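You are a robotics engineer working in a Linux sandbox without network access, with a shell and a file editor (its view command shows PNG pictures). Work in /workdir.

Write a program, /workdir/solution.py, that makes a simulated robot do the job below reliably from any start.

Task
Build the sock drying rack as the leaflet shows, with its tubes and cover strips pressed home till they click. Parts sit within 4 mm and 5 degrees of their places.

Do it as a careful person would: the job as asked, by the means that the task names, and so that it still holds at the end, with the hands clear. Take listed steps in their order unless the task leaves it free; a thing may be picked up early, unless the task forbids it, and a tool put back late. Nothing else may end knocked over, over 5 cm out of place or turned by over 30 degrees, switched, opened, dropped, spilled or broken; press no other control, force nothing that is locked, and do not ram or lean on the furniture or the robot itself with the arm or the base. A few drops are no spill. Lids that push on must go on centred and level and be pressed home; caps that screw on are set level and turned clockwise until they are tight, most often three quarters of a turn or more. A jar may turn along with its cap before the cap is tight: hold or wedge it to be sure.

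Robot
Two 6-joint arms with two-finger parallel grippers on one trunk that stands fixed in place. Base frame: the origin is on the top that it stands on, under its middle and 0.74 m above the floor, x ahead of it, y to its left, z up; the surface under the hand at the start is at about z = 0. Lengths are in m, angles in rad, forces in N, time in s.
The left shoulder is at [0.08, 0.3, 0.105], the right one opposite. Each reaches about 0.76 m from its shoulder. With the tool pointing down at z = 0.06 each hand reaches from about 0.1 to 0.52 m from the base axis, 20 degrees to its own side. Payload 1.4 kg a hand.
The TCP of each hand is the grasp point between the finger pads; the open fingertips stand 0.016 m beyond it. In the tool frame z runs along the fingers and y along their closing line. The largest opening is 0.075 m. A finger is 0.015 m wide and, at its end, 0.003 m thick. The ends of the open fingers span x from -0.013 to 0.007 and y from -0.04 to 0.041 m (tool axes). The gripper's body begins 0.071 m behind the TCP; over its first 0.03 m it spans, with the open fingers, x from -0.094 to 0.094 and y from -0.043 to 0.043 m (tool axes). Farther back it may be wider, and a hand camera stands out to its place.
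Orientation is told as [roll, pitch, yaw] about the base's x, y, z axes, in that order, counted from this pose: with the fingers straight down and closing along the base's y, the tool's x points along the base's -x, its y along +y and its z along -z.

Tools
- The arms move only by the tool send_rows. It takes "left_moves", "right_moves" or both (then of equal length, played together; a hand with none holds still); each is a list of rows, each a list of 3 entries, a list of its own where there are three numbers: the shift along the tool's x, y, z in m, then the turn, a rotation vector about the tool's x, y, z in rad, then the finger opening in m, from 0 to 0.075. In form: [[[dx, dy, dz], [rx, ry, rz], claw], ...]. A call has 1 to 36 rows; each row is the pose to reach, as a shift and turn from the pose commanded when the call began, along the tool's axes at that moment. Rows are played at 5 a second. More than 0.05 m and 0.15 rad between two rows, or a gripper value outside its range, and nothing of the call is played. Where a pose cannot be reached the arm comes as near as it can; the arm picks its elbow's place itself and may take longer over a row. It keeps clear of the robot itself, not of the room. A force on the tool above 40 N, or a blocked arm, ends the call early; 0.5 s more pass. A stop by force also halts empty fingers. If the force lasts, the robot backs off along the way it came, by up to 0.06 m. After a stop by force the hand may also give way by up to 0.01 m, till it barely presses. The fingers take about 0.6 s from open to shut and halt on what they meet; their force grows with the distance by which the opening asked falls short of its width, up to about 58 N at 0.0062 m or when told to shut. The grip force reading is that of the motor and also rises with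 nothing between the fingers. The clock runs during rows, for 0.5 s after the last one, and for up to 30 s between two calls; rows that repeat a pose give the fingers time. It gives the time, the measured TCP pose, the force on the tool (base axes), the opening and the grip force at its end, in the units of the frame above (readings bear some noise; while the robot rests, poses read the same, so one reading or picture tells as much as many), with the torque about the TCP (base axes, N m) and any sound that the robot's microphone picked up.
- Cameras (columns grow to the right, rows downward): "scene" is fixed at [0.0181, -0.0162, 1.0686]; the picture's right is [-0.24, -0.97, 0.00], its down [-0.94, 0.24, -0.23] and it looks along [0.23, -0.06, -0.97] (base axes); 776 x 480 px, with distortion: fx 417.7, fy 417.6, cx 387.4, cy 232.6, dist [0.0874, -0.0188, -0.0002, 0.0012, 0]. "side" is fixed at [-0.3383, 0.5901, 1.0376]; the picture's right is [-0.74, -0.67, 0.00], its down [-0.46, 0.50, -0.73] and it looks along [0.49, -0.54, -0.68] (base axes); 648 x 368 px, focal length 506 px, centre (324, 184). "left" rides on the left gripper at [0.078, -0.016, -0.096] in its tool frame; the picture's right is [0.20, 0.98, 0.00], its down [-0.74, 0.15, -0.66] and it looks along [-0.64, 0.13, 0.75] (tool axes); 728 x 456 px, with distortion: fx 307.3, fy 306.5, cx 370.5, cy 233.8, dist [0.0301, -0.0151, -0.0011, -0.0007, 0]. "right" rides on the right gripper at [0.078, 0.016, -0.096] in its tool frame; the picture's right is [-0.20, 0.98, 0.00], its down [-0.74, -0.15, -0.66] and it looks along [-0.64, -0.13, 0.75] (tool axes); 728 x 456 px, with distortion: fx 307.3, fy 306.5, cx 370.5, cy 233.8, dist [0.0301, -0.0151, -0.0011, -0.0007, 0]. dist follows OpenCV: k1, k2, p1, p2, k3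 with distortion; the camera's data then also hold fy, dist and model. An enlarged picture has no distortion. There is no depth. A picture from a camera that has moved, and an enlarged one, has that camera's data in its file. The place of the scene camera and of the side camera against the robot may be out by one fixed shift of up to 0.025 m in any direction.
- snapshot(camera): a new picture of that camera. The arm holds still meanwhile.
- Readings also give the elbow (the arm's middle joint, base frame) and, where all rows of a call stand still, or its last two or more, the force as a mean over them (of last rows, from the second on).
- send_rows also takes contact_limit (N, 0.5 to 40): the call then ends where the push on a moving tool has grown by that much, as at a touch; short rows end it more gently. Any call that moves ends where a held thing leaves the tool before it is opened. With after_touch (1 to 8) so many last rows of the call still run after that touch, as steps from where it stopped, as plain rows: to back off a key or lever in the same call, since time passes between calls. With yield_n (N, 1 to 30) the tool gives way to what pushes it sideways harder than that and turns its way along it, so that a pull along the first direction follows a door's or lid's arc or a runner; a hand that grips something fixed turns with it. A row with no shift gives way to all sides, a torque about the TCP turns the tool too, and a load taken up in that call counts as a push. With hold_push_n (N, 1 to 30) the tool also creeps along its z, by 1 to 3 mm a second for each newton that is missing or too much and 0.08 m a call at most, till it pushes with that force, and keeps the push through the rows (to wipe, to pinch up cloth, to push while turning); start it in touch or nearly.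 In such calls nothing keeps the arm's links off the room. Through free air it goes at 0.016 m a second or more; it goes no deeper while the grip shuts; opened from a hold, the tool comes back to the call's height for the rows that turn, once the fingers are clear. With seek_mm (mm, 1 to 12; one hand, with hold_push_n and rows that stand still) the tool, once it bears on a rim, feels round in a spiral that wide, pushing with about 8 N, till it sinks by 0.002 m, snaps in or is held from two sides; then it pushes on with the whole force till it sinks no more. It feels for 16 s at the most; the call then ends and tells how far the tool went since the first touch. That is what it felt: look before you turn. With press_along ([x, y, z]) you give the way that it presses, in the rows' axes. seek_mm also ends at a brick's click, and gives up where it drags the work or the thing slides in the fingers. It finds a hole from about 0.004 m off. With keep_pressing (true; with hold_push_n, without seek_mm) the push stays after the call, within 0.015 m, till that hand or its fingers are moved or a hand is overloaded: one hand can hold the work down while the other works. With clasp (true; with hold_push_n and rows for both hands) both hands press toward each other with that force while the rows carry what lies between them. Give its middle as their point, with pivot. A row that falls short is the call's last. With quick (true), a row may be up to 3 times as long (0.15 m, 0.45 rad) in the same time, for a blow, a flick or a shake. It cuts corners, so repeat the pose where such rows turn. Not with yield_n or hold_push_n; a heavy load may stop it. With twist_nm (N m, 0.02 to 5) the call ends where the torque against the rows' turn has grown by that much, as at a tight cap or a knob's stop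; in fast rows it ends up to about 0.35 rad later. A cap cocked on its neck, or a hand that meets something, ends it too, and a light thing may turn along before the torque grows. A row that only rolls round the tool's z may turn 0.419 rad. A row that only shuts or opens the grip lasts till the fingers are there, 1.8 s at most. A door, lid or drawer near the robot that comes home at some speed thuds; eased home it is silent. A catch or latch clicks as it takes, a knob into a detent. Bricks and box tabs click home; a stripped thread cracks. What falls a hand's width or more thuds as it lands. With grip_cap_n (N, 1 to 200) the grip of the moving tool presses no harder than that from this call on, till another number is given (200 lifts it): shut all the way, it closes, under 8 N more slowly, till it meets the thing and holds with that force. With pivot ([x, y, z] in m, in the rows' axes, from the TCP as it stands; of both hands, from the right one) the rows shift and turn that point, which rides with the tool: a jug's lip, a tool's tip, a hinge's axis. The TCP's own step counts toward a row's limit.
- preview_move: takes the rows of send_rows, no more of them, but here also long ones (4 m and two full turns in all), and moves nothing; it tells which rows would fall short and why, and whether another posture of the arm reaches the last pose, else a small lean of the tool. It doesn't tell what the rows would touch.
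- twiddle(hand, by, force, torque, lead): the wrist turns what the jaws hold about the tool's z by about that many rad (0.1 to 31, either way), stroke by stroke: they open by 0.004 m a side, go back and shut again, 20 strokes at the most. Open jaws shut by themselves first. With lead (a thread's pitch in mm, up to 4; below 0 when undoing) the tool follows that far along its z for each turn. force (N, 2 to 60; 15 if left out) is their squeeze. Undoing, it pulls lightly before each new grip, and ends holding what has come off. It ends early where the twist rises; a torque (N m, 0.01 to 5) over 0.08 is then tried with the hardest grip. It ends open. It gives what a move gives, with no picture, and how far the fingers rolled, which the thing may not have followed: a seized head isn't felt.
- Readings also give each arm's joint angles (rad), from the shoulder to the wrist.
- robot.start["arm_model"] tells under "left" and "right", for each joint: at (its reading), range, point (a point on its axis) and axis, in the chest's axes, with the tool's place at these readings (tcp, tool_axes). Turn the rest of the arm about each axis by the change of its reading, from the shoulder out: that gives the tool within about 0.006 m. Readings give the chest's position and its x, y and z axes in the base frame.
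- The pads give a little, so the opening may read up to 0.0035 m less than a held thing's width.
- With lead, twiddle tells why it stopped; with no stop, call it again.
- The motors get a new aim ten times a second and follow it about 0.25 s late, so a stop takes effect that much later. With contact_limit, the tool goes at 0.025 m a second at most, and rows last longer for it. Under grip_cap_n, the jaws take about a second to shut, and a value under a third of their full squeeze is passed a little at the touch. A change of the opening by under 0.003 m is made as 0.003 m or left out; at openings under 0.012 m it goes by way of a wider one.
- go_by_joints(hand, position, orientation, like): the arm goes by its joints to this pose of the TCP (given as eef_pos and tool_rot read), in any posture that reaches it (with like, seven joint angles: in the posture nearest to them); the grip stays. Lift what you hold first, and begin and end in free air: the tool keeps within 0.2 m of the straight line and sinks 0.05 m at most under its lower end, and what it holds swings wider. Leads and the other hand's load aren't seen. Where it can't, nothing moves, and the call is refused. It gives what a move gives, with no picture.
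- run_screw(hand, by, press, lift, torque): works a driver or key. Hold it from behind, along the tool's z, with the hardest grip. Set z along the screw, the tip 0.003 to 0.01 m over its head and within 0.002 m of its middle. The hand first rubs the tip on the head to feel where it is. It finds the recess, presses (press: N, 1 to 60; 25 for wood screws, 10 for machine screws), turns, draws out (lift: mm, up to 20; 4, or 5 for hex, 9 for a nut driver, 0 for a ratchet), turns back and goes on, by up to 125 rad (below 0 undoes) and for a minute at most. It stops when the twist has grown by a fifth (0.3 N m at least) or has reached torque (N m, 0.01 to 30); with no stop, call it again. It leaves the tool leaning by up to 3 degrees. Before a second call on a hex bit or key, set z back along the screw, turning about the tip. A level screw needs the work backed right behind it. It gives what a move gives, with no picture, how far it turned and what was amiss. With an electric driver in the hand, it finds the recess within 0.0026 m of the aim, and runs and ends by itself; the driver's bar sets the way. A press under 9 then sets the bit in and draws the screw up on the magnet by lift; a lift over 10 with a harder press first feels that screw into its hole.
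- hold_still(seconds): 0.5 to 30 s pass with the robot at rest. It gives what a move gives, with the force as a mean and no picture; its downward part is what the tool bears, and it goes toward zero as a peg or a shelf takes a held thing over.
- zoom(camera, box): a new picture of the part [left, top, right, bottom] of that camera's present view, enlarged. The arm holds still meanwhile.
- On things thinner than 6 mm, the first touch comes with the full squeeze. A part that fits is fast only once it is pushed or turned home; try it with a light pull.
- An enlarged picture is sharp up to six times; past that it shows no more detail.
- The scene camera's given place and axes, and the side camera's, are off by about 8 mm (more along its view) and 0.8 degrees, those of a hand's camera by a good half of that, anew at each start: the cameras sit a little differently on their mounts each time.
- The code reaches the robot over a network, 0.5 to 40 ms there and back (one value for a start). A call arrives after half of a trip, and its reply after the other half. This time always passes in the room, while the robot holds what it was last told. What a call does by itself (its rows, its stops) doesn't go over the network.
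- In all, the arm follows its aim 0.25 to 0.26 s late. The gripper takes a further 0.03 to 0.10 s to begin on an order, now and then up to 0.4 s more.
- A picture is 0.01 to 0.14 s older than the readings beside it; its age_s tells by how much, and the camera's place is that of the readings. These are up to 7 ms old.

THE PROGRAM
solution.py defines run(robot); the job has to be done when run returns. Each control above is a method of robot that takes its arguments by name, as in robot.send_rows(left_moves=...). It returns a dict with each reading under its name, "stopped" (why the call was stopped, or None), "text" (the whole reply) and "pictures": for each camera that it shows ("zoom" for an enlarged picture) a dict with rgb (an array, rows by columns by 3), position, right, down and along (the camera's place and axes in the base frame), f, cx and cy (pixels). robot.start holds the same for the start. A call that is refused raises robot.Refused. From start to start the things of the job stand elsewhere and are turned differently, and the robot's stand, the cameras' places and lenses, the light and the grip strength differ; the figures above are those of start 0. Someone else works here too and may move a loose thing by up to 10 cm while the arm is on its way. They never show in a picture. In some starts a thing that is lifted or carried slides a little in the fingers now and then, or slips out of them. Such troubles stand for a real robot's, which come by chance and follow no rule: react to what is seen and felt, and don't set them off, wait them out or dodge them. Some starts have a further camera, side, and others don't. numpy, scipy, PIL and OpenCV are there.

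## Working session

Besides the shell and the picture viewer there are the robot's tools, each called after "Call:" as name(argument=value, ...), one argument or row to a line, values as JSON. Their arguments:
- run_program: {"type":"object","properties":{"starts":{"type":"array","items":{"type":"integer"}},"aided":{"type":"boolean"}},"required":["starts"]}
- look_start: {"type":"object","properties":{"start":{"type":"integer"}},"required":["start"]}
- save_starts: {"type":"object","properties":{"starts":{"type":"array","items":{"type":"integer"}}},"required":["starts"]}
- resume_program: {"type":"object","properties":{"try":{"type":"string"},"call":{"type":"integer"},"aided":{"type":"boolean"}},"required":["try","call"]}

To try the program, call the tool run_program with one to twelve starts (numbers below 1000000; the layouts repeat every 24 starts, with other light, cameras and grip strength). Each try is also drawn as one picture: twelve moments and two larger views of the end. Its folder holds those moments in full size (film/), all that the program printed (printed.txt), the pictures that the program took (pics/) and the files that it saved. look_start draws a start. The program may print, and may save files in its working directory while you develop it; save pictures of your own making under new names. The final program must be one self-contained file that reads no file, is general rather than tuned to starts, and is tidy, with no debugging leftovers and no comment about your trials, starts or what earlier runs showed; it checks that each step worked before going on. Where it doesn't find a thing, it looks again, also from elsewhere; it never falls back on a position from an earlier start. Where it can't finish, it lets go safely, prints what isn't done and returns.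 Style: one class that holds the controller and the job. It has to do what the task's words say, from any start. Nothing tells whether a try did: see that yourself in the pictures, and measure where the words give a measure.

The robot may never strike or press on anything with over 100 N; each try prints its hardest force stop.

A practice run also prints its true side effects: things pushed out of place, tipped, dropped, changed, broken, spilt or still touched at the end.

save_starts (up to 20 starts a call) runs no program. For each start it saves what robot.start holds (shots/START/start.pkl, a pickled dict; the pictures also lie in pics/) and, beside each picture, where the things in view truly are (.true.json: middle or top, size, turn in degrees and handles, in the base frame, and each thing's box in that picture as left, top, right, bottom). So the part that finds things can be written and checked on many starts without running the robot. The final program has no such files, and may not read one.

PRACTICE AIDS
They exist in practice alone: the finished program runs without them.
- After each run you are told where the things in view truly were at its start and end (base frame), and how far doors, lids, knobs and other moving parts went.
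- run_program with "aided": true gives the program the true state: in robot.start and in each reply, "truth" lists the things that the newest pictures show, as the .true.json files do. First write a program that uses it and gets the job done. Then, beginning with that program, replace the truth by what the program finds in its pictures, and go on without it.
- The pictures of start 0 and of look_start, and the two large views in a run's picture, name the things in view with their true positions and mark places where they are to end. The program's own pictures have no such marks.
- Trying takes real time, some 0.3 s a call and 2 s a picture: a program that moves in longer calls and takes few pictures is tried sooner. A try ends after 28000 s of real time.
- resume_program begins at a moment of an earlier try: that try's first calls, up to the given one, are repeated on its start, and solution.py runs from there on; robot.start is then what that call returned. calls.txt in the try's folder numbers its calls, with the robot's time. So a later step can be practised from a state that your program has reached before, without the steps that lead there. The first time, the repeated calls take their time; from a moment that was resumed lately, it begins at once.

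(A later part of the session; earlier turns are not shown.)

```bash
cd /workdir && sed -n 1,430p src/main.py
```

```text
# ---------------------------------------------------------------- the job

BAR_PATTERNS = {"base": (GREY, 0.01, 0.28, 0.21), "rail": (TEAL, 0.03, 0.215, 0.022),
                "strip": (YELLOW, 0.008, 0.215, 0.02), "rest": (WHITE, 0.024, 0.262, 0.009, NOTCHES),
                "holder": (WOOD, 0.022, 0.23, 0.062), "rod": (WHITE, 0.01, 0.262, 0.009),
                "tube": (GREY, 0.008, 0.16, 0.014)}
LYING = {"tube": [shifted((-TUBE_LENGTH / 2, 0, TUBE_R)) @ turned(1, np.pi / 2) @ turned(2, np.pi / 2)],
         "rail": [np.eye(4)] + [shifted((0, s * 0.026, 0.016)) @ turned(0, s * 1.73) for s in (-1, 1)],
         "rod": [shifted(0.007 * UP)],
         "strip": [np.eye(4), shifted((0, STRIP_TOP / 2, HALF_WIDTH)) @ turned(0, np.pi / 2)]}
LAYING = {**LYING, "strip": [np.eye(4), shifted(0.012 * UP) @ turned(0, 0.9)]}  # one on edge is left to tip over
FIXTURES = "holder", "rest"
PARKING_YAWS = (2.3, 1.1, 0.0)
SHAKE = FRICTION * (1, 1, -1, 1, 1, 1)
PRESS_SPOTS = {"tube": [(0, 0, TUBE_LENGTH)], "strip": [(x, 0, STRIP_TOP) for x in (0, -0.08, 0.08, 0)]}
MOST_STEPS, MOST_FAILURES = 70, 8  # in all, and with one part
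LEAST_SHARE = 0.62  # of a thing's outline that has to show for it to count as found
REACH = 0.75  # m from an arm's foot, beyond which nothing can be taken
DETOUR = 4  # the cost of laying a part down to take it anew
SURVEYING = (-1.7, -0.7, 0.7, 0.7, -0.7, -1.9), (1.7, 1.0, 2.4, 1.45, 0.7, 1.9)  # ranges of postures
WATCHING = (-2.2, -0.8, 0.6, -0.3, -1.25, -1.95), (2.2, 1.2, 2.6, 1.48, 1.25, 1.95)
SEARCHES = (0.07, 11), (0.15, 8), (0.35, 5)  # how widely spots to look at are strewn, and how many must show
WIDEST_TURN = 2.0  # rad within one call, whose rotation vectors must stay well under half a turn


def play_of(thing, shift, turn):
    """How a resting thing may differ from where it is believed to be, given its looseness sideways."""
    if not thing.parent:
        upright = thing.local[2, :3] ** 2
        return spread(shift * (1 - upright) + 0.05, turn * upright + 0.02) + thing.astray * spread(0.5, (2, 0.3, 0.3))
    if thing.kind == "tube":
        lean = 0.03 if thing.parent.kind == "holder" else 1
        return spread((shift / 2, shift / 2, 0.3), (lean, lean, 0.01))
    if thing.kind == "rod":
        return spread((2 * shift, shift, 0.3), (0.01, 0.1, turn))
    return spread((shift, shift, 0.3), (0.3, 0.1, turn))


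def skidding(bar, shift, turn):
    """Limits, in a lying bar's own axes, for it to skid across and swing round by so many millimetres and degrees."""
    return {"y": shift, "yaw": turn} if abs(where(bar)[2, 2]) > 0.7 else {"z": shift, "pitch": turn}


def doubt_of_guess(thing):
    """By how many millimetres and degrees a thing may be off the place that its colour suggests."""
    if thing.kind in ("base", "holder"):
        return {"x": 33, "y": 30, "yaw": 15}
    if thing.kind != "tube":
        return {"x": 33, **skidding(thing, 9, 5)}
    if thing.parent:
        return {}
    return {"x": 12, "y": 12} if thing.local[2, 2] > 0.5 else {"x": 15, "z": 45, "pitch": 7}


def remoteness(spot):
    """How far a spot on the table is from the nearer arm's foot."""
    return min(np.linalg.norm(np.subtract(spot, foot[:2])) for foot in ARM_FOOT.values())


def core_of(thing):
    """Points along the inside of a thing."""
    return apply(where(thing), HANDLING.get(thing.kind, HANDLING["spot"]).beads[:, :3])


def poses_of(things):
    return [(thing, thing.local, thing.parent, thing.seat) for thing in things]


def restore(poses):
    for thing, local, parent, seat in poses:
        thing.local, thing.parent, thing.seat = local, parent, seat


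def allow_for_sag(arm, sag):
    """Changes by how much the motors' aim is set off from the postures asked, leaving the present aim as it is."""
    arm.command, arm.sag = arm.command + sag - arm.sag, sag


def misplacement(part, pose):
    """How far a part's mating ends are from where they would be in a pose."""
    ends = HANDLING[part.kind].ends
    return apply(where(part), ends) - apply(pose, ends)


class RackBuilder:
    """Looks at the kit, calibrates the arms on it and puts the parts in one after the other."""

    def __init__(self, robot):
        self.robot = robot
        self.troubles = RuntimeError, ValueError, robot.Refused
        self.rng = np.random.default_rng(0)
        self.arms = [make_arm(hand, robot.start) for hand in ARM_FOOT]
        self.scene = make_thing("scene", camera_pose(robot.start["pictures"]["scene"]), play=spread((8, 8, 20), 0.8))
        for camera in [self.scene] + [arm.camera for arm in self.arms]:
            camera.table = table_colour(robot.start["pictures"][camera.kind])
            camera.view = make_view(robot.start["pictures"][camera.kind], camera)
        self.body = make_thing("body", np.eye(4), shape=body_shape(where(self.scene)[2, 3]))
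        self.room = make_thing("room", np.eye(4))
        self.kit = make_kit()
        self.base = self.kit[0]
        self.seats = make_seats(self.base)
        self.things = []  # all whose place is known
        self.part, self.seat = self.base, None  # the part in work, and where it is going
        self.outset = None  # the view from above before the work begins
        self.in_vain = []  # where the fingers have shut on nothing
        self.table = None  # two corners of the area that things were seen to stand on

    # ------------------------------------------------------------ moving

    def hear(self, reply):
        for arm in self.arms:
            if arm.hand + "_eef_pos" in reply:
                read_arm(arm, reply)
        self.part.clicks += len(re.findall(r"heard.*(snap|click)", reply["text"]))
        return reply

    def play(self, arm, postures, opening=None):
        """Sends the arm through the postures, one a row where the steps are short enough."""
        arm.opening = arm.opening if opening is None else opening
        if headroom(np.array(postures)).min() < -0.2:
            raise RuntimeError("a pose is out of reach")
        arm.watching = False
        postures = [arm.command, *np.clip(postures, Q_LOW + arm.sag, Q_HIGH + arm.sag)]
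        path = np.array(sum(map(paced, postures, postures[1:]), []))
        while len(path):
            moves = twist(inv(link_frames(arm.command - arm.sag)[6]) @ link_frames(path[:36] - arm.sag)[:, 6])
            moves = moves[np.maximum.accumulate(np.linalg.norm(moves[:, 3:], axis=1)) < WIDEST_TURN]
            rows = [[move[:3].tolist(), move[3:].tolist(), float(arm.opening)] for move in moves]
            reply = self.hear(self.robot.send_rows(**{arm.hand + "_moves": rows}))
            short = re.search(r"out of reach.*?row (\d+).*", reply["text"])
            if reply["stopped"] or short:
                for halted in self.arms if reply["stopped"] else [arm]:
                    halted.command, halted.sag, halted.in_step = halted.q, 0, False
                self.get_in_step(arm)
                raise RuntimeError(reply["stopped"] or short[0])
            arm.command, path = path[len(rows) - 1], path[len(rows):]
            if arm.load and not arm.opening and not self.grips(arm, arm.load):
                raise RuntimeError(f"the {arm.load.kind} has slipped out of the fingers")
        return reply

    def get_in_step(self, arm):
        """Rows count from the commanded pose, which is uncertain after a stop; this sets it anew."""
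        if not arm.in_step:
            T = shifted(ARM_FOOT[arm.hand]) @ link_frames(arm.q)[6]
            turn = Rotation.from_matrix((T @ TOOL_DOWN)[:3, :3]).as_euler("xyz")
            with contextlib.suppress(self.robot.Refused):
                reply = self.robot.go_by_joints(hand=arm.hand, position=T[:3, 3].tolist(), orientation=turn.tolist(),
                                                like=arm.readings)
                arm.command, arm.sag, arm.in_step = arm.q, 0, True
                self.hear(reply)

    def shake(self, arm, q, size):
        """Shakes the joints out of their friction, ever less."""
        swings = [q + SHAKE * swing * (-1) ** i for i, swing in enumerate(np.linspace(size, 0.7, 8))]
        self.play(arm, paced(arm.command, q, 0.012) + list(np.repeat(swings, 2, axis=0)) + [q])

    def settle(self, arm, q, tries=1):
        """Brings the free arm to rest at q, and allows in this place for what it sags off its aim."""
        for _ in range(tries):
            self.shake(arm, q, 1.6)
            allow_for_sag(arm, np.clip(arm.sag + 0.6 * (arm.q - q), -FRICTION, FRICTION))
            miss = twist(inv(link_frames(q)[6]) @ link_frames(arm.q)[6])
            if np.linalg.norm(miss / spread(1.5, 0.6)) < 1:
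                break

    def glide(self, arm, T, step=0.012, within=np.inf):
        """Moves the tool straight to T, each joint's aim leading by its friction."""
        here = where(arm.tool)
        move = twist(inv(here) @ T)
        count = 2 + int(max(np.linalg.norm(move[:3]) / step, np.linalg.norm(move[3:]) / 0.06))
        pivot = inv(self.grasp_of(arm))[:3, 3] if arm.load and T[2, 3] < here[2, 3] else (0, 0, 0)
        path = easy_posture(arm, here @ untwist(np.outer(np.linspace(0, 1, count + 1)[1:], move)), pivot)
        lead = FRICTION * np.tanh(np.diff([arm.q, *path], axis=0) * count / 0.004)
        reply = self.play(arm, list(path + lead) + [path[-1] + lead[-1]])
        for _ in range(3):
            if np.linalg.norm((where(arm.tool) - T)[:3, 3]) > within:
                lead = np.clip(arm.command - path[-1] + 0.8 * (path[-1] - arm.q), -2 * FRICTION, 2 * FRICTION)
                reply = self.play(arm, [path[-1] + lead] * 2)
        return reply

    def other(self, arm):
        return self.arms[arm is self.arms[0]]

    def obstacles(self, arm, but=None):
        things = [thing for thing in self.things if thing not in (arm.load, but)]
        return surroundings([self.body, self.room] + things, self.other(arm))

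    def space_for(self, arm):
        """A function that gives the arm's clearance in any postures, with what it holds now."""
        obstacles = self.obstacles(arm)
        load = arm.load and load_beads(arm.load.kind, self.grasp_of(arm))
        gap = arm.gap if arm.load else arm.opening
        return lambda q: np.min([clearance(arm, q, gap, load, obstacles), guard_clearance(arm, q) - 0.01,
                                 (outreach(q) - 0.02) / 2], 0)

    def travel(self, arm, goal):
        """Goes to a posture by a way that keeps clear of everything."""
        self.get_in_step(arm)
        route = headroom(goal) > 0 and find_route(arm.q, goal, self.space_for(arm), self.rng)
        if not route:
            raise RuntimeError("there is no free way for the arm")
        allow_for_sag(arm, USUAL_SAG)
        route[0], step = arm.command, 0.03 if arm.load else 0.04
        self.play(arm, sum((paced(a, b, step) for a, b in zip(route, route[1:])), []) + [goal] * 2)

    def park(self, arm, yaw=PARKING_YAWS[0]):
        """Swings the arm aside; with a part in the hand, it waits over the place where it took that."""
        goal = arm.lifted if arm.load else np.array([yaw * np.sign(ARM_FOOT[arm.hand][1]), 0.15, 0.95, 1.4, 0, 0])
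        if span(arm.command, goal) > 0.01:
            self.travel(arm, goal)

    def park_both(self, yaw=PARKING_YAWS[0]):
        first, second = sorted(self.arms, key=lambda arm: not arm.watching)
        with contextlib.suppress(RuntimeError):
            self.park(first, yaw)
        self.park(second, yaw)
        self.park(first, yaw)

    def rise(self, arm, height):
        """Takes the hand straight up toward a height, as far as it reaches."""
        poses = shifted(np.linspace(0, max(height - where(arm.tool)[2, 3], 0) * UP, 20)) @ where(arm.tool)
        reached = np.minimum.accumulate(headroom(easy_posture(arm, poses))) > -0.05
        self.glide(arm, poses[max(reached.sum() - 1, 0)], 0.015)

    # ------------------------------------------------------------ looking

    def snapshot(self, camera):
        camera.view = make_view(self.hear(self.robot.snapshot(camera=camera.kind))["pictures"][camera.kind], camera)
        return camera.view

    def close_up(self, camera, things, margin=0.015):
        """An enlarged view of some things."""
        size = camera.view.size
        pixels = np.clip(project(camera.view, extent(things, margin))[0], 0, size)
        half = np.clip((np.ptp(pixels, axis=0) / size).max(), 1 / 6, 1) * size / 2
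        middle = np.clip((pixels.min(0) + pixels.max(0)) / 2, half, size - half)
        box = np.clip([middle - half, middle + half], 0, size).ravel().tolist()
        return make_view(self.hear(self.robot.zoom(camera=camera.kind, box=box))["pictures"]["zoom"], camera)

    def limbs(self):
        return [self.body] + [thing for arm in self.arms for thing in [*arm.links.values(), *arm.fingers]]

    def occluders(self):
        return self.things + self.limbs()

    def of_kind(self, *kinds):
        return [thing for thing in self.things if thing.kind in kinds]

    def group_of(self, carrier):
        """A thing with all that it carries."""
        return [thing for thing in self.kit if carrier in lineage(thing)]

    def lose(self, thing):
        """Forgets where a thing is."""
        group = self.group_of(thing)
        self.things = [other for other in self.things if other not in group]
        put(thing, where(thing), None, None)
        thing.seat, thing.clicks, thing.astray = None, 0, thing.kind in LYING

    def guesses(self, thing, view):
        """Yields places where a thing may be. One that went astray may have fallen over, or onto the rack."""
        colour, height, *bars = BAR_PATTERNS[thing.kind]
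        if thing.astray:
            yield from filter(None, self.free_seats(thing.kind) + [thing.origin])
        if thing.kind == "tube":
            view = changes(view, self.outset) if view.camera is self.scene else view
            yield from (make_thing("seat", shifted((x, y, 0))) for x, y in match_posts(view, self.limbs()))
        former, poses = heading_of(thing.local), LYING[thing.kind] if thing.astray else [np.eye(4)]
        for level in (0, RAIL_LEVEL + RAIL_TOP)[:1 + thing.astray]:
            for x, y, heading in match_bars(view, self.limbs(), colour, level + height, *bars):
                place = shifted((x, y, level)) @ turned(2, heading + np.pi * np.round((former - heading) / np.pi))
                if remoteness((x, y)) < REACH and (not level or covers(self.base, (x, y, 0))):
                    yield from (make_thing("seat", place @ pose) for pose in poses)

    def try_out(self, thing, camera, free):
        """Fits a thing to a close-up of its guessed place and tells how well that bears it out.
        Also gives the close-up, unless so much is hidden from above that a look from elsewhere will do better."""
        group = self.group_of(thing)
        view = self.close_up(camera, group, 0.035)
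        eye = where(camera)[:3, 3]
        align([view], group, thing, self.occluders(), 3, **doubt_of_guess(thing))
        if thing.astray and not thing.parent:
            fit_edges([view], group, free, self.occluders() + group)
            rest_on(thing, self.things + [self.room], eye)
        fit = fit_edges([view], group, free, self.occluders() + group, 12)
        share, count = support(fit, group)
        vague = camera is self.scene and camera not in free and np.diag(covariance_of(fit, thing))[:2].max() > 1e-6
        core = core_of(thing)
        known = np.isfinite(cast(self.of_kind(thing.kind), eye, core)[0]).mean() > 0.6
        in_body = thing.astray and distance_to(obstacles_of([self.body]), core[None], 0)[0] < 0.001
        misses = sum(np.linalg.norm(core.mean(0) - spot) < 0.015 for spot in self.in_vain)
        if count < 40 or known or in_body:
            return 0, None
        if vague and not thing.astray:
            return min(share, LEAST_SHARE), None
        return min(share, LEAST_SHARE + (share - LEAST_SHARE) / 2 ** misses), view

    def locate(self, thing, camera):
        """Looks for a thing with a camera, and returns the close-up that shows it.
        A thing that is only glimpsed stays missing, but its place is noted for the search."""
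        group, results = self.group_of(thing), []
        free = group + [camera] * (not self.things)
        unfitted = poses_of(free)
        for place in self.guesses(thing, camera.view):
            self.set_down(thing, place)
            for part in group:
                part.play = play_of(part, 3, 1.5) if part is thing else play_of(part, 0.5, 0.3)
            share, view = self.try_out(thing, camera, free)
            results.append((share, view, poses_of(free)))
            restore(unfitted)
            if share > 0.8 and not thing.astray:
                break
        _, view, poses = max(results + [(LEAST_SHARE, None, unfitted)], key=lambda result: result[0])
        restore(poses)
        self.things += group * bool(view)
        return view

    def missing(self):
        return [thing for thing in self.kit if thing.parent is None and thing not in self.things]

    def survey(self):
        """Looks from above for all things whose place is unknown, with the arms out of the way in one way after
        the other. The first time, this also corrects the scene camera's pose."""
        for yaw in PARKING_YAWS:
            if self.of_kind("leaflet") and not self.missing():
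                break
            self.park_both(yaw)
            self.snapshot(self.scene)
            views = [view for thing in self.missing() for view in [self.locate(thing, self.scene)] if view]
            if self.of_kind("base") and not self.of_kind("leaflet"):
                fit_edges(views, self.things, self.things + [self.scene], self.occluders(), 12)
                self.things.append(make_thing("leaflet", leaflet_pose(self.scene.view, where(self.base)[:3, 3])))

    def search(self, thing):
        """Looks for a thing with the hands' cameras, around where it was last known to be."""
        for (scatter, least), arm in itertools.product(SEARCHES, [arm for arm in self.arms if not arm.load]):
            spots = np.clip(self.rng.normal(where(thing)[:3, 3], scatter, (12, 3)), (0, -0.8, 0), (0.6, 0.8, 0))
            postures = self.viewpoints(arm, WATCHING, spots, least, 0.9)
            if len(postures):
                self.park(self.other(arm))
                self.travel(arm, postures[link_frames(postures)[:, 6, 2, 3].argmax()])
                self.look(arm)
                if self.locate(thing, arm.camera):
                    return self.park(arm)
        raise RuntimeError(f"a {thing.kind} is nowhere to be seen")

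    def inspect(self):
        """Checks from above that all things are where they are believed to be, and finds those that are not."""
        self.park_both()
        self.base.local, self.base.play = levelled(self.base.local), play_of(self.base, 0.01, 0.01)
        glance = fit_edges([self.snapshot(self.scene)], self.things, [self.base], self.occluders(), 2)
        for carrier in [thing for thing in self.kit if thing.parent is None and thing in self.things]:
            group = [thing for thing in self.group_of(carrier) if thing.kind not in FIXTURES]
            disturbed = any(thing.failures for thing in [carrier] + group) and self.gone(glance, [carrier])
            if carrier.kind in FIXTURES and (disturbed or self.gone(glance, group)):
                self.lose(carrier)
                self.things += [] if self.locate(carrier, self.scene) else self.group_of(carrier)
            if carrier is self.base or any(self.gone(glance, [thing]) for thing in group):
                free = [thing for thing in group if not self.is_fixed(thing)]
                for thing in free:
                    thing.play = play_of(thing, 2, 1) if thing is carrier else play_of(thing, 1, 0.5)
                fit = fit_edges([self.close_up(self.scene, group)], group, free, self.occluders())
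                for thing in free:
                    if thing in self.things and self.gone(fit, self.group_of(thing)):
                        self.lose(thing)
        self.survey()
        due = self.unfinished()
        needed = [self.base] + [lineage(part)[-1] for part in due if part.kind == due[0].kind]
        for thing in self.missing():
            if thing in needed:
                self.search(thing)
        for part in self.kit:
            if part.seat and not self.is_fixed(part) and np.abs(misplacement(part, where(part.seat))).max() > 0.003:
                part.seat = None
                part.failures += 1

    def is_fixed(self, part):
        """Whether a part has clicked in or bears others."""
        later = list(itertools.dropwhile(part.kind.__ne__, self.seats))[1:]
        return bool(part.seat) and (part.clicks > 0 or any(other.seat for other in self.of_kind(*later)))

    def gone(self, fit, things):
        """Whether the things should show in a fit's pictures but do so in none."""
        shares = [share for share, count in (support(fit, things, view.camera) for view in fit.views) if count > 20]
        return bool(shares) and max(shares) < 0.5

    def look(self, arm, loose=(), subject=None, sliding=None):
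        """Fits the tool, its load and the loose things to the hand's picture, and to close-ups of some things
        from above and from the other hand if that is watching."""
        arms = [arm] + [other for other in self.arms if other.watching]
        views = [self.snapshot(arm.camera)]
        if subject:
            views += [self.close_up(camera, subject) for camera in [self.scene] + [other.camera for other in arms[1:]]]
        for looking in arms:
            known = min(len(looking.sightings), 5)
            looking.tool.play = spread((12, 7, 5, 4, 3, 2)[known], (3.5, 2, 1.2, 0.9, 0.7, 0.5)[known])
        marks = self.things if len(arm.sightings) > 2 or subject else self.of_kind("base", "rail", "strip")
        free, occluders = [looking.tool for looking in arms] + list(loose), self.occluders()
        if arm.load:
            arm.grip.local = arm.held_at
            free.append(arm.grip)
        believed = poses_of(thing for thing in free if thing is not sliding)
        fit = fit_edges(views, marks, free, occluders, 9 if len(arm.sightings) > 3 else 14)
        fitted, part = poses_of(free), arm.load or sliding
        if sliding and self.has_slid(views, arm, sliding):
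            restore(believed)
            held_at, rival = arm.grip.local, fit_edges(views, marks, free, occluders)
            if agreement(rival, part) > agreement(fit, part) + 3:
                arm.held_at, fit = held_at, rival
            else:
                restore(fitted)
        for looking in arms:
            self.learn(looking, fit)
        return fit

    def has_slid(self, views, arm, thing):
        """Searches farther than a fit reaches, for a part that has slid in the fingers or on the table."""
        part, across = (arm.load, {"z": 12, "pitch": 15}) if arm.load else (thing, skidding(thing, 12, 5))
        lengthwise = {"x": 40 if part.kind == "tube" else 110}
        return any([align(views, [part], thing, self.occluders(), 1, **limits) for limits in (across, lengthwise)])

    def learn(self, arm, fit):
        """Improves the arm's calibration by where a fit has shown its tool to be."""
        share, count = support(fit, [thing for thing in self.things if thing is not arm.load], arm.camera)
        covariance = covariance_of(fit, arm.tool)
        if share > 0.65 and count > 40 and np.all(np.diag(covariance) < (0.4 * arm.tool.play) ** 2):
            arm.sightings.append((arm.q, where(arm.tool), covariance))
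            arm.errors = fit_arm_errors(arm.hand, arm.sightings)
```

```bash
cd /workdir && sed -n 430,846p src/main.py
```

```text
            arm.errors = fit_arm_errors(arm.hand, arm.sightings)
        reckoned = true_frames(arm.hand, arm.errors, arm.q)[6]
        arm.bias = inv(reckoned) @ where(arm.tool) if share > 0.5 else np.eye(4)
        arm.tool.local = reckoned @ arm.bias

    def viewpoints(self, arm, ranges, points, least, distance):
        """Free postures in which the hand's camera sees at least so many of the points within that distance."""
        q = self.rng.uniform(*ranges, (30000, 6))
        eyes = true_frames(arm.hand, arm.errors, q)[:, 6] @ arm.camera.local
        x, y, z = np.moveaxis((points - eyes[:, None, :3, 3]) @ eyes[:, :3, :3], -1, 0)
        seen = (np.abs(x) < z) & (y > -0.62 * z) & (y < 0.5 * np.abs(x) - 0.15 * z)
        seen &= x * x + y * y + z * z < distance ** 2
        q = np.vstack([q[(seen.sum(1) >= least) & (eyes[:, 2, 3] > 0.15)][:800], arm.q])
        apart = distance_to(self.obstacles(arm), *arm_beads(arm, q, arm.opening))
        return q[:-1][((apart > (0.045 if arm.sightings else 0.06)) & (self.space_for(arm)(q) > 0.02))[:-1]]

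    def post_watcher(self, arm, seat):
        """Brings the other hand to where its camera sees the held part and its seat from the side."""
        watcher, beads = self.other(arm), HANDLING[arm.load.kind].beads[:, :3]
        points = np.vstack([apply(where(thing), beads) for thing in (arm.load, seat)])
        points = points[points[:, 2] < points[:, 2].min() + 0.13]
        watcher.opening = 0.075
        for least in (len(points), len(points) // 2, len(points) // 4):
            q = self.viewpoints(watcher, WATCHING, points, least, 0.8)
            if len(q) > 5:
                break
        eyes = (true_frames(watcher.hand, watcher.errors, q)[:, 6] @ watcher.camera.local)[:, :3, 3]
        sight = eyes - points.mean(0)
        merit = (0.1 + np.abs(unit(sight) @ where(arm.tool)[:3, 1])) / (0.4 + np.linalg.norm(sight, axis=1))
        best = np.argsort(-merit)[:50]
        screens = [thing for thing in self.things if thing is not arm.load] + [*arm.links.values(), *arm.fingers]
        shown = [np.mean(cast(screens, eye, points)[0] > np.linalg.norm(points - eye, axis=1) - 0.02)
                 for eye in eyes[best]]
        q, watcher.watching = q[best[np.argsort(-merit[best] * np.square(shown))]], False
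        while len(q) and not watcher.watching:
            with contextlib.suppress(RuntimeError):
                self.travel(watcher, q[0])
                watcher.watching = True
            q = q[span(watcher.q, q) < span(watcher.q, q[0]) - 0.05]

    def calibrate(self, arm):
        """Learns from the fingers' outlines where the camera sits on the hand, and from the kit the arm's errors."""
        mount, views = arm.camera.local, [arm.camera.view]
        marks = [apply(where(self.base), (x, y, SOCKET_TOP)) for x, y in SOCKETS]
        marks += [apply(where(bar), (x, 0, 0.02)) for bar in self.of_kind("rail", "strip") for x in (-0.07, 0.07)]
        for least, distance in ((5, 0.5), (4, 0.55), (3, 0.6), (3, 0.7)):
            choices = self.viewpoints(arm, SURVEYING, np.array(marks), least, distance)
            if len(choices) > 25:
                break
        for _ in range(min(10, len(choices))):
            novelty = np.min([span(choices, q) for q, _, _ in arm.sightings] or [-span(choices, choices.mean(0))], 0)
            self.travel(arm, choices[novelty.argmax()])
            choices = np.delete(choices, novelty.argmax(), 0)
            if len(views) < 4:
                views.append(self.snapshot(arm.camera))
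                arm.camera.local = mount
                fit_edges(views, arm.fingers, [arm.camera], arm.fingers, 12)
            self.look(arm)
            if len(arm.sightings) == 5:
                break
        self.park(arm)

    # ------------------------------------------------------------ choosing

    def visits(self, arm, part, place, grasps):
        """Costs and turns of the best visits by each grasp, to the part or to a seat for it. Over the table, a held
        part may be let go a little early. After a failure, chance has a say in the choice."""
        pose = shifted(0.005 * UP * bool(arm.load and not place.parent)) @ where(place)
        costs, turns = best_visits(arm, part.kind, pose, grasps, self.obstacles(arm, part), place is not part)
        return costs + self.rng.uniform(0, 2 * part.failures, len(costs)), turns

    def efforts(self, part, place):
        """What it costs each arm, by each grasp, to take a part where it is or to put it into a seat."""
        return np.array([self.visits(arm, part, place, HANDLING[part.kind].grasps)[0] for arm in self.arms])

    def best_turn(self, arm, part, place, grasp):
        cost, turn = self.visits(arm, part, place, grasp[None])
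        if np.isinf(cost[0]):
            raise RuntimeError("the place is out of reach")
        return turn[0]

    def free_seats(self, kind):
        return [seat for seat in self.seats[kind] if not any(part.seat is seat for part in self.kit)]

    def bare_spots(self, part):
        """Some places on the bare table where a part can be laid down; what rolls is not, unless it has fallen."""
        if part.kind in ("tube", "rod") and not part.astray:
            return []
        poses = shifted(self.rng.uniform((0.12, -0.6, 0), (0.48, 0.6, 0), (800, 3)))
        lying = self.rng.choice(LAYING[part.kind][:None if part.astray else 1], len(poses))
        poses = poses @ turned(2, self.rng.uniform(0, np.pi, len(poses))) @ lying
        beads = load_beads(part.kind, inv(poses))
        obstacles = obstacles_of([self.body] + [thing for thing in self.things if thing is not part])
        free = distance_to(obstacles, beads[..., :3], beads[..., 3]) > 0.03
        on_top = np.all((beads[..., :2] > self.table[0]) & (beads[..., :2] < self.table[1]), axis=(1, 2))
        poses = poses[free & on_top & is_bare(self.scene.view, beads).all(1)]
        return [make_thing("seat", pose) for pose in poses[:12 + 6 * part.failures]]

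    def choose(self, kind):
        """The next part of a kind to move: with which arm, by which grasp, and where to.
        If no grasp suits both its place and its seat, it is first laid down somewhere handier."""
        how, seats = HANDLING[kind], self.free_seats(kind)
        parts = [part for part in self.of_kind(kind) if not part.seat]
        take = np.array([self.efforts(part, part) for part in parts]) + how.awkward
        give = np.array([self.efforts(parts[0], seat) for seat in seats])
        direct = np.minimum((take[:, None] + give).min((2, 3)), 1e3)
        cramped = ramp(np.array([remoteness(where(seat)[:2, 3]) for seat in seats]), 0.25, 0.05)
        urgency = direct + 10 * cramped  # what will hem an arm in comes last
        urgency -= 100 * np.array([[part.astray or part.parent is self.base] for part in parts])
        i, j = min(zip(*linear_sum_assignment(direct)), key=lambda pair: urgency[pair])
        options = [(take[i] + give[j], seats[j])]
        for spot in self.bare_spots(parts[i]) if direct[i, j] > 2 * DETOUR else ():
            via = self.efforts(parts[i], spot)
            options.append((take[i] + via + (via + give[j] + how.awkward).min(initial=100) + DETOUR, spot))
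        costs, seat = min(options, key=lambda option: option[0].min())
        side, grasp = np.unravel_index(costs.argmin(), costs.shape)
        return self.arms[side], parts[i], how.grasps[grasp], seat

    def destination(self, arm):
        """Where a part goes that is still held after a mishap: the oftener it failed, the sooner back down."""
        part = arm.load
        seats, spares = self.free_seats(part.kind), [part.origin] + self.bare_spots(part)
        costs = [self.visits(arm, part, seat, self.grasp_of(arm)[None])[0][0]
                 + (seat in spares) * 20 * (1.7 - arm.failures) for seat in seats + spares]
        return (seats + spares)[np.argmin(costs)]

    # ------------------------------------------------------------ handling parts

    def grasp_of(self, arm):
        return inv(where(arm.load)) @ where(arm.tool)

    def grips(self, arm, part):
        sideways = abs(where(part)[:3, 2] @ where(arm.tool)[:3, 1]) > 0.7
        return -0.004 < arm.gap - HANDLING[part.kind].widths[int(sideways)] < 0.003

    def take_hold(self, arm, part, grasp):
        """Notes that the part rides on the grip, a frame at the TCP whose x runs along the part."""
        x, _, z = np.ptp(HANDLING[part.kind].ends, axis=0) @ grasp[:3, :3]
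        arm.load, arm.failures = part, 0
        arm.held_at = arm.grip.local = turned(1, np.arctan2(-z, x))
        put(part, where(arm.tool) @ inv(grasp), arm.grip, None)

    def set_down(self, part, seat):
        """Notes that the part rests in a place."""
        put(part, where(seat), seat.parent and lineage(seat)[-1], play_of(part, 2, 1) + spread((0, 0, 2), (0, 1, 0)))
        part.seat = seat if seat in self.seats.get(part.kind, ()) else None

    def opening_for(self, arm, part, T):
        """The opening that leaves the fingers at T most room between a part, perhaps askew, and its neighbours."""
        q, obstacles = posture(arm, T)[None], obstacles_of([self.body] + self.things)
        gaps = HANDLING[part.kind].opening + np.arange(0, 0.029, 0.004)
        room = np.concatenate([distance_to(obstacles, *arm_beads(arm, q, gap)) for gap in gaps])
        return gaps[np.argmax(np.minimum(room, 0.008) - 0.1 * gaps)]

    def pick(self, arm, part, grasp):
        turn = self.best_turn(arm, part, part, grasp)
        arm.opening = self.opening_for(arm, part, where(part) @ turn @ grasp)
        ready = easy_posture(arm, stations(part.kind, where(part) @ turn @ grasp)[0])
        self.travel(arm, ready)
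        self.settle(arm, ready)
        holders = [holder for holder in self.of_kind("holder") if holder is part.parent]
        loose, expected = [part] + holders, where(part)
        for thing in loose:
            thing.play = play_of(thing, 2, 1) + thing.astray * spread(2, 1)
        fit = self.look(arm, loose, loose, None if part.parent or part.kind == "tube" else part)
        if self.gone(fit, [part]) or np.abs(misplacement(part, expected)).max() > 0.01:
            raise RuntimeError(f"the {part.kind} is no longer where it was")
        self.glide(arm, where(part) @ turn @ grasp, within=0.002)
        miss = twist(inv(where(part) @ turn @ grasp) @ where(arm.tool))
        self.play(arm, [arm.q] * 3, 0)
        part.origin = make_thing("seat", part.local, part.parent)
        if not self.grips(arm, part):
            self.in_vain.append(core_of(part).mean(0))
            self.lose(part)
            raise RuntimeError(f"the fingers missed the {part.kind}")
        self.take_hold(arm, part, grasp @ untwist(miss * (1, 0, 1, 0, 1, 0)))
        self.lift(arm, [holder for holder in holders if support(fit, [holder])[0] > LEAST_SHARE])

    def lift(self, arm, holders):
        """Lifts the gripped part clear. If its holder leaves its place, the part is lowered again to feel
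        whether it still sticks in it, and is then let go."""
        _, T, _, above = stations(arm.load.kind, where(arm.tool))
        arm.lifted = easy_posture(arm, above)
        self.glide(arm, above)
        for holder in holders:
            share, count = support(self.look(arm, [holder], [holder]), [holder])
            if count > 20 and share < 0.4:
                holder.failures += 1
                self.glide(arm, T, 0.006)
                if (where(arm.tool) - T)[2, 3] < 0.012:
                    self.release(arm, arm.load.origin)
                    raise RuntimeError("the tube sticks in its holder")
                self.glide(arm, above)

    def look_at_work(self, arm, seat, sliding=None):
        """Looks at the part in work together with its seat and what bears that."""
        bearers = lineage(seat)[1:]
        around = self.group_of(bearers[-1]) if bearers else []
        for thing in bearers:
            thing.local = thing.seat.local if thing.seat else levelled(thing.local)
            thing.play = play_of(thing, 0.3, 0.2) if thing.parent else play_of(thing, 1.5, 0.7)
        loose = bearers + [self.part] * (arm.load is None and not self.part.clicks)
        fit = self.look(arm, loose, around + [self.part], sliding)
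        if self.gone(fit, around) or self.gone(fit, [self.part]):
            raise RuntimeError(f"the {self.part.kind} or its seat is not where it should be")

    def line_up(self, arm, seat, turn):
        """Brings the held part to hover exactly over its seat."""
        part = arm.load
        self.look_at_work(arm, seat, arm.grip)
        for attempt in range(6):
            hover = shifted((HANDLING[part.kind].depth + HOVER) * UP) @ where(seat) @ turn
            self.settle(arm, easy_posture(arm, hover @ self.grasp_of(arm), inv(self.grasp_of(arm))[:3, 3]))
            self.look_at_work(arm, seat, arm.grip)
            off = np.linalg.norm(misplacement(part, where(seat) @ turn)[:, :2], axis=1).max()
            if off < (0.0008 if part.kind == "strip" else 0.0012) + 0.0001 * attempt or not seat.parent:
                break

    def press(self, arm, T, point, force):
        q = posture(arm, T)
        slant = SLANTS[press_costs(arm, q[None]).argmin()]
        aim = np.clip(q + press_offset(arm, q, point, force, slant), Q_LOW, Q_HIGH)
        return self.play(arm, paced(arm.command, aim, 0.008) + [aim] * 2)

    def press_home(self, arm, part, T, point):
        """Presses ever harder till the part clicks, then eases off."""
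        for force in PRESSES:
            if not part.clicks and (arm.load is None or self.grips(arm, part)):
                with contextlib.suppress(RuntimeError):
                    self.press(arm, T, point, force)
        self.play(arm, paced(arm.command, posture(arm, T), 0.015))

    def insert(self, arm, seat, turn):
        """Lowers the lined-up part, with a wiggle if it catches on a rim, and tells whether it went in."""
        part, depth = arm.load, HANDLING[arm.load.kind].depth
        T = where(seat) @ turn @ self.grasp_of(arm)
        rest = max(depth - 0.01, 0)
        entered = shifted(rest * UP) @ T

        def height():
            return misplacement(part, where(seat) @ turn)[:, 2].max()

        self.glide(arm, entered, 0.006)
        if height() > rest + 0.004:
            self.shake(arm, posture(arm, shifted(((where(arm.tool) - T)[2, 3] - 0.003) * UP) @ T), 1.5)
            self.press(arm, entered, entered[:3, 3], 6)
            if height() > rest + 0.006:
                return False
        self.glide(arm, T, 0.006)
        self.press(arm, T, T[:3, 3], 6)
        if not part.clicks:
            self.look_at_work(arm, seat)
        aside = np.abs(misplacement(part, where(seat) @ turn).mean(0)[:2]).max()
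        return part.clicks or not seat.parent or (height() < max(depth - 0.0075, 0.0045) and aside < 0.005)

    def draw_out(self, arm, seat, turn):
        """Lifts a part that seems to have missed its seat. If the rack comes along, it is set back down instead."""
        rack, T, depth = self.group_of(self.base), where(arm.tool), HANDLING[arm.load.kind].depth
        engaged = seat.parent is self.base and misplacement(arm.load, where(seat) @ turn)[:, 2].min() < depth - 0.005
        self.glide(arm, shifted((depth + 0.01) * UP) @ T)
        stuck = engaged and self.gone(self.look(arm, [self.base], rack), rack)
        if stuck:
            self.glide(arm, T, 0.006)
        return not stuck

    def release(self, arm, seat):
        """Lets go of the held part in a seat and takes the hand away."""
        part = arm.load
        self.play(arm, paced(arm.command, arm.q, 0.015))
        self.play(arm, [arm.q] * 2, HANDLING[part.kind].opening)
        self.set_down(part, seat)
        arm.load = None
        self.glide(arm, stations(part.kind, where(arm.tool))[0])

    def place(self, arm, seat):
        part = arm.load
        turn = self.best_turn(arm, part, seat, self.grasp_of(arm))
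        self.travel(arm, easy_posture(arm, stations(part.kind, where(seat) @ turn @ self.grasp_of(arm))[3]))
        self.post_watcher(arm, seat)
        for _ in range(3):
            self.line_up(arm, seat, turn)
            if self.insert(arm, seat, turn) or not self.draw_out(arm, seat, turn):
                break
        else:
            raise RuntimeError(f"the {part.kind} does not go in")
        if seat in self.seats["tube"]:
            self.press_home(arm, part, where(seat) @ turn @ self.grasp_of(arm), where(seat)[:3, 3])
        self.release(arm, seat)
        if not part.clicks:
            self.look_at_work(arm, seat)
        if seat in self.seats["rail"]:
            cover = self.seats["strip"][self.seats["rail"].index(seat)]
            put(cover, where(part) @ shifted(RAIL_TOP * UP), part, None)

    def press_with_fingertips(self, part):
        """Presses on a seated part, at one spot after the other, till it clicks."""
        how = HANDLING["spot"]
        for spot in PRESS_SPOTS[part.kind]:
            point = apply(where(part), spot)
            visits = [best_visits(arm, "spot", shifted(point), how.grasps, self.obstacles(arm, part), True)
                      for arm in self.arms]
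            costs = np.array([cost + how.awkward for cost, _ in visits])
            if part.clicks or np.isinf(costs.min()):
                continue
            costs += self.rng.uniform(0, part.failures, costs.shape)
            side, grasp = np.unravel_index(costs.argmin(), costs.shape)
            arm, touch = self.arms[side], visits[side][1][grasp] @ how.grasps[grasp]
            self.park(self.other(arm))
            arm.opening = 0
            self.travel(arm, easy_posture(arm, stations("spot", shifted(point) @ touch)[3]))
            self.look_at_work(arm, part.seat)
            point = apply(where(part), spot)
            _, T, hover, above = stations("spot", shifted(point) @ touch)
            self.settle(arm, posture(arm, hover), 3)
            self.glide(arm, T, 0.006)
            self.press_home(arm, part, T, point)
            self.glide(arm, above)
        if not part.clicks:
            raise RuntimeError(f"the {part.kind} does not click")

    # ------------------------------------------------------------ the whole job

    def recover(self, arm):
        """After a mishap: finds out whether the hand still holds its part, and takes it out of the work."""
        part, arm.in_step = arm.load, False
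        arm.failures += 1
        if part and part.clicks:
            self.release(arm, self.seat)
        elif part:
            self.hear(self.robot.hold_still(seconds=1))
            if not self.grips(arm, part):
                arm.load = None
                self.lose(part)
        if self.space_for(arm)(arm.q[None])[0] < 0.03:
            self.play(arm, [arm.q] * 2, None if arm.load else min(arm.gap + 0.015, max(arm.opening, 0.042)))
            self.rise(arm, where(arm.tool)[2, 3] + 0.05)
        if arm.load and arm.failures > 3:
            self.put_back(arm)

    def unfinished(self):
        """The parts that are not home yet, in the leaflet's order."""
        return [part for kind in self.seats for part in self.kit
                if part.kind == kind and not (part.seat and (part.clicks or kind not in PRESS_SPOTS))]

    def advance(self):
        """Takes the next step."""
        kind = self.unfinished()[0].kind
        waiting = [part for part in self.unfinished() if part.kind == kind and part.seat]
        loaded = [arm for arm in self.arms if arm.load]
        if loaded:
            self.seat = self.destination(loaded[0])
            self.place(loaded[0], self.seat)
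        elif waiting:
            self.part = waiting[0]
            self.press_with_fingertips(self.part)
        else:
            arm, self.part, grasp, self.seat = self.choose(kind)
            self.pick(arm, self.part, grasp)
            self.place(arm, self.seat)

    def prepare(self):
        """Finds the kit and calibrates the arms on it."""
        for arm in self.arms:
            self.rise(arm, 0.3)
        self.survey()
        if self.base in self.missing():
            self.search(self.base)
            self.survey()
        for arm in self.arms:
            self.calibrate(arm)
        self.body.local = shifted(np.mean([arm.errors[12:15] for arm in self.arms], 0))
        corners = extent([self.body] + self.of_kind("base", "rail", "strip", *FIXTURES))[:, :2]
        self.outset, self.table = self.snapshot(self.scene), (corners.min(0), corners.max(0))

    def assemble(self):
        for _ in range(MOST_STEPS):
            try:
                if not self.outset:
                    self.prepare()
                self.inspect()
                if not self.unfinished():
                    return
                self.advance()
            except self.troubles as trouble:
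                print(trouble)
                self.part.failures += 1
                for arm in self.arms:
                    with contextlib.suppress(*self.troubles):
                        self.recover(arm)
                if self.part.failures >= MOST_FAILURES:
                    return

    def put_back(self, arm):
        """Sets the held part down where it was taken from, or on the bare table."""
        for seat in [arm.load.origin] + self.bare_spots(arm.load):
            with contextlib.suppress(*self.troubles):
                if arm.load:
                    grasp = self.grasp_of(arm)
                    T = where(seat) @ self.best_turn(arm, arm.load, seat, grasp) @ grasp
                    self.travel(arm, easy_posture(arm, stations(arm.load.kind, T)[3]))
                    self.settle(arm, posture(arm, stations(arm.load.kind, T)[2]), 3)
                    self.glide(arm, T, 0.006)
                    self.release(arm, seat)

    def build(self):
        self.assemble()
        for arm in self.arms:
            if arm.load:
                self.put_back(arm)
        with contextlib.suppress(*self.troubles):
            self.park_both()
        if self.unfinished():
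            print("Not done:", ", ".join(part.kind for part in self.unfinished()))


def run(robot):
    RackBuilder(robot).build()
```

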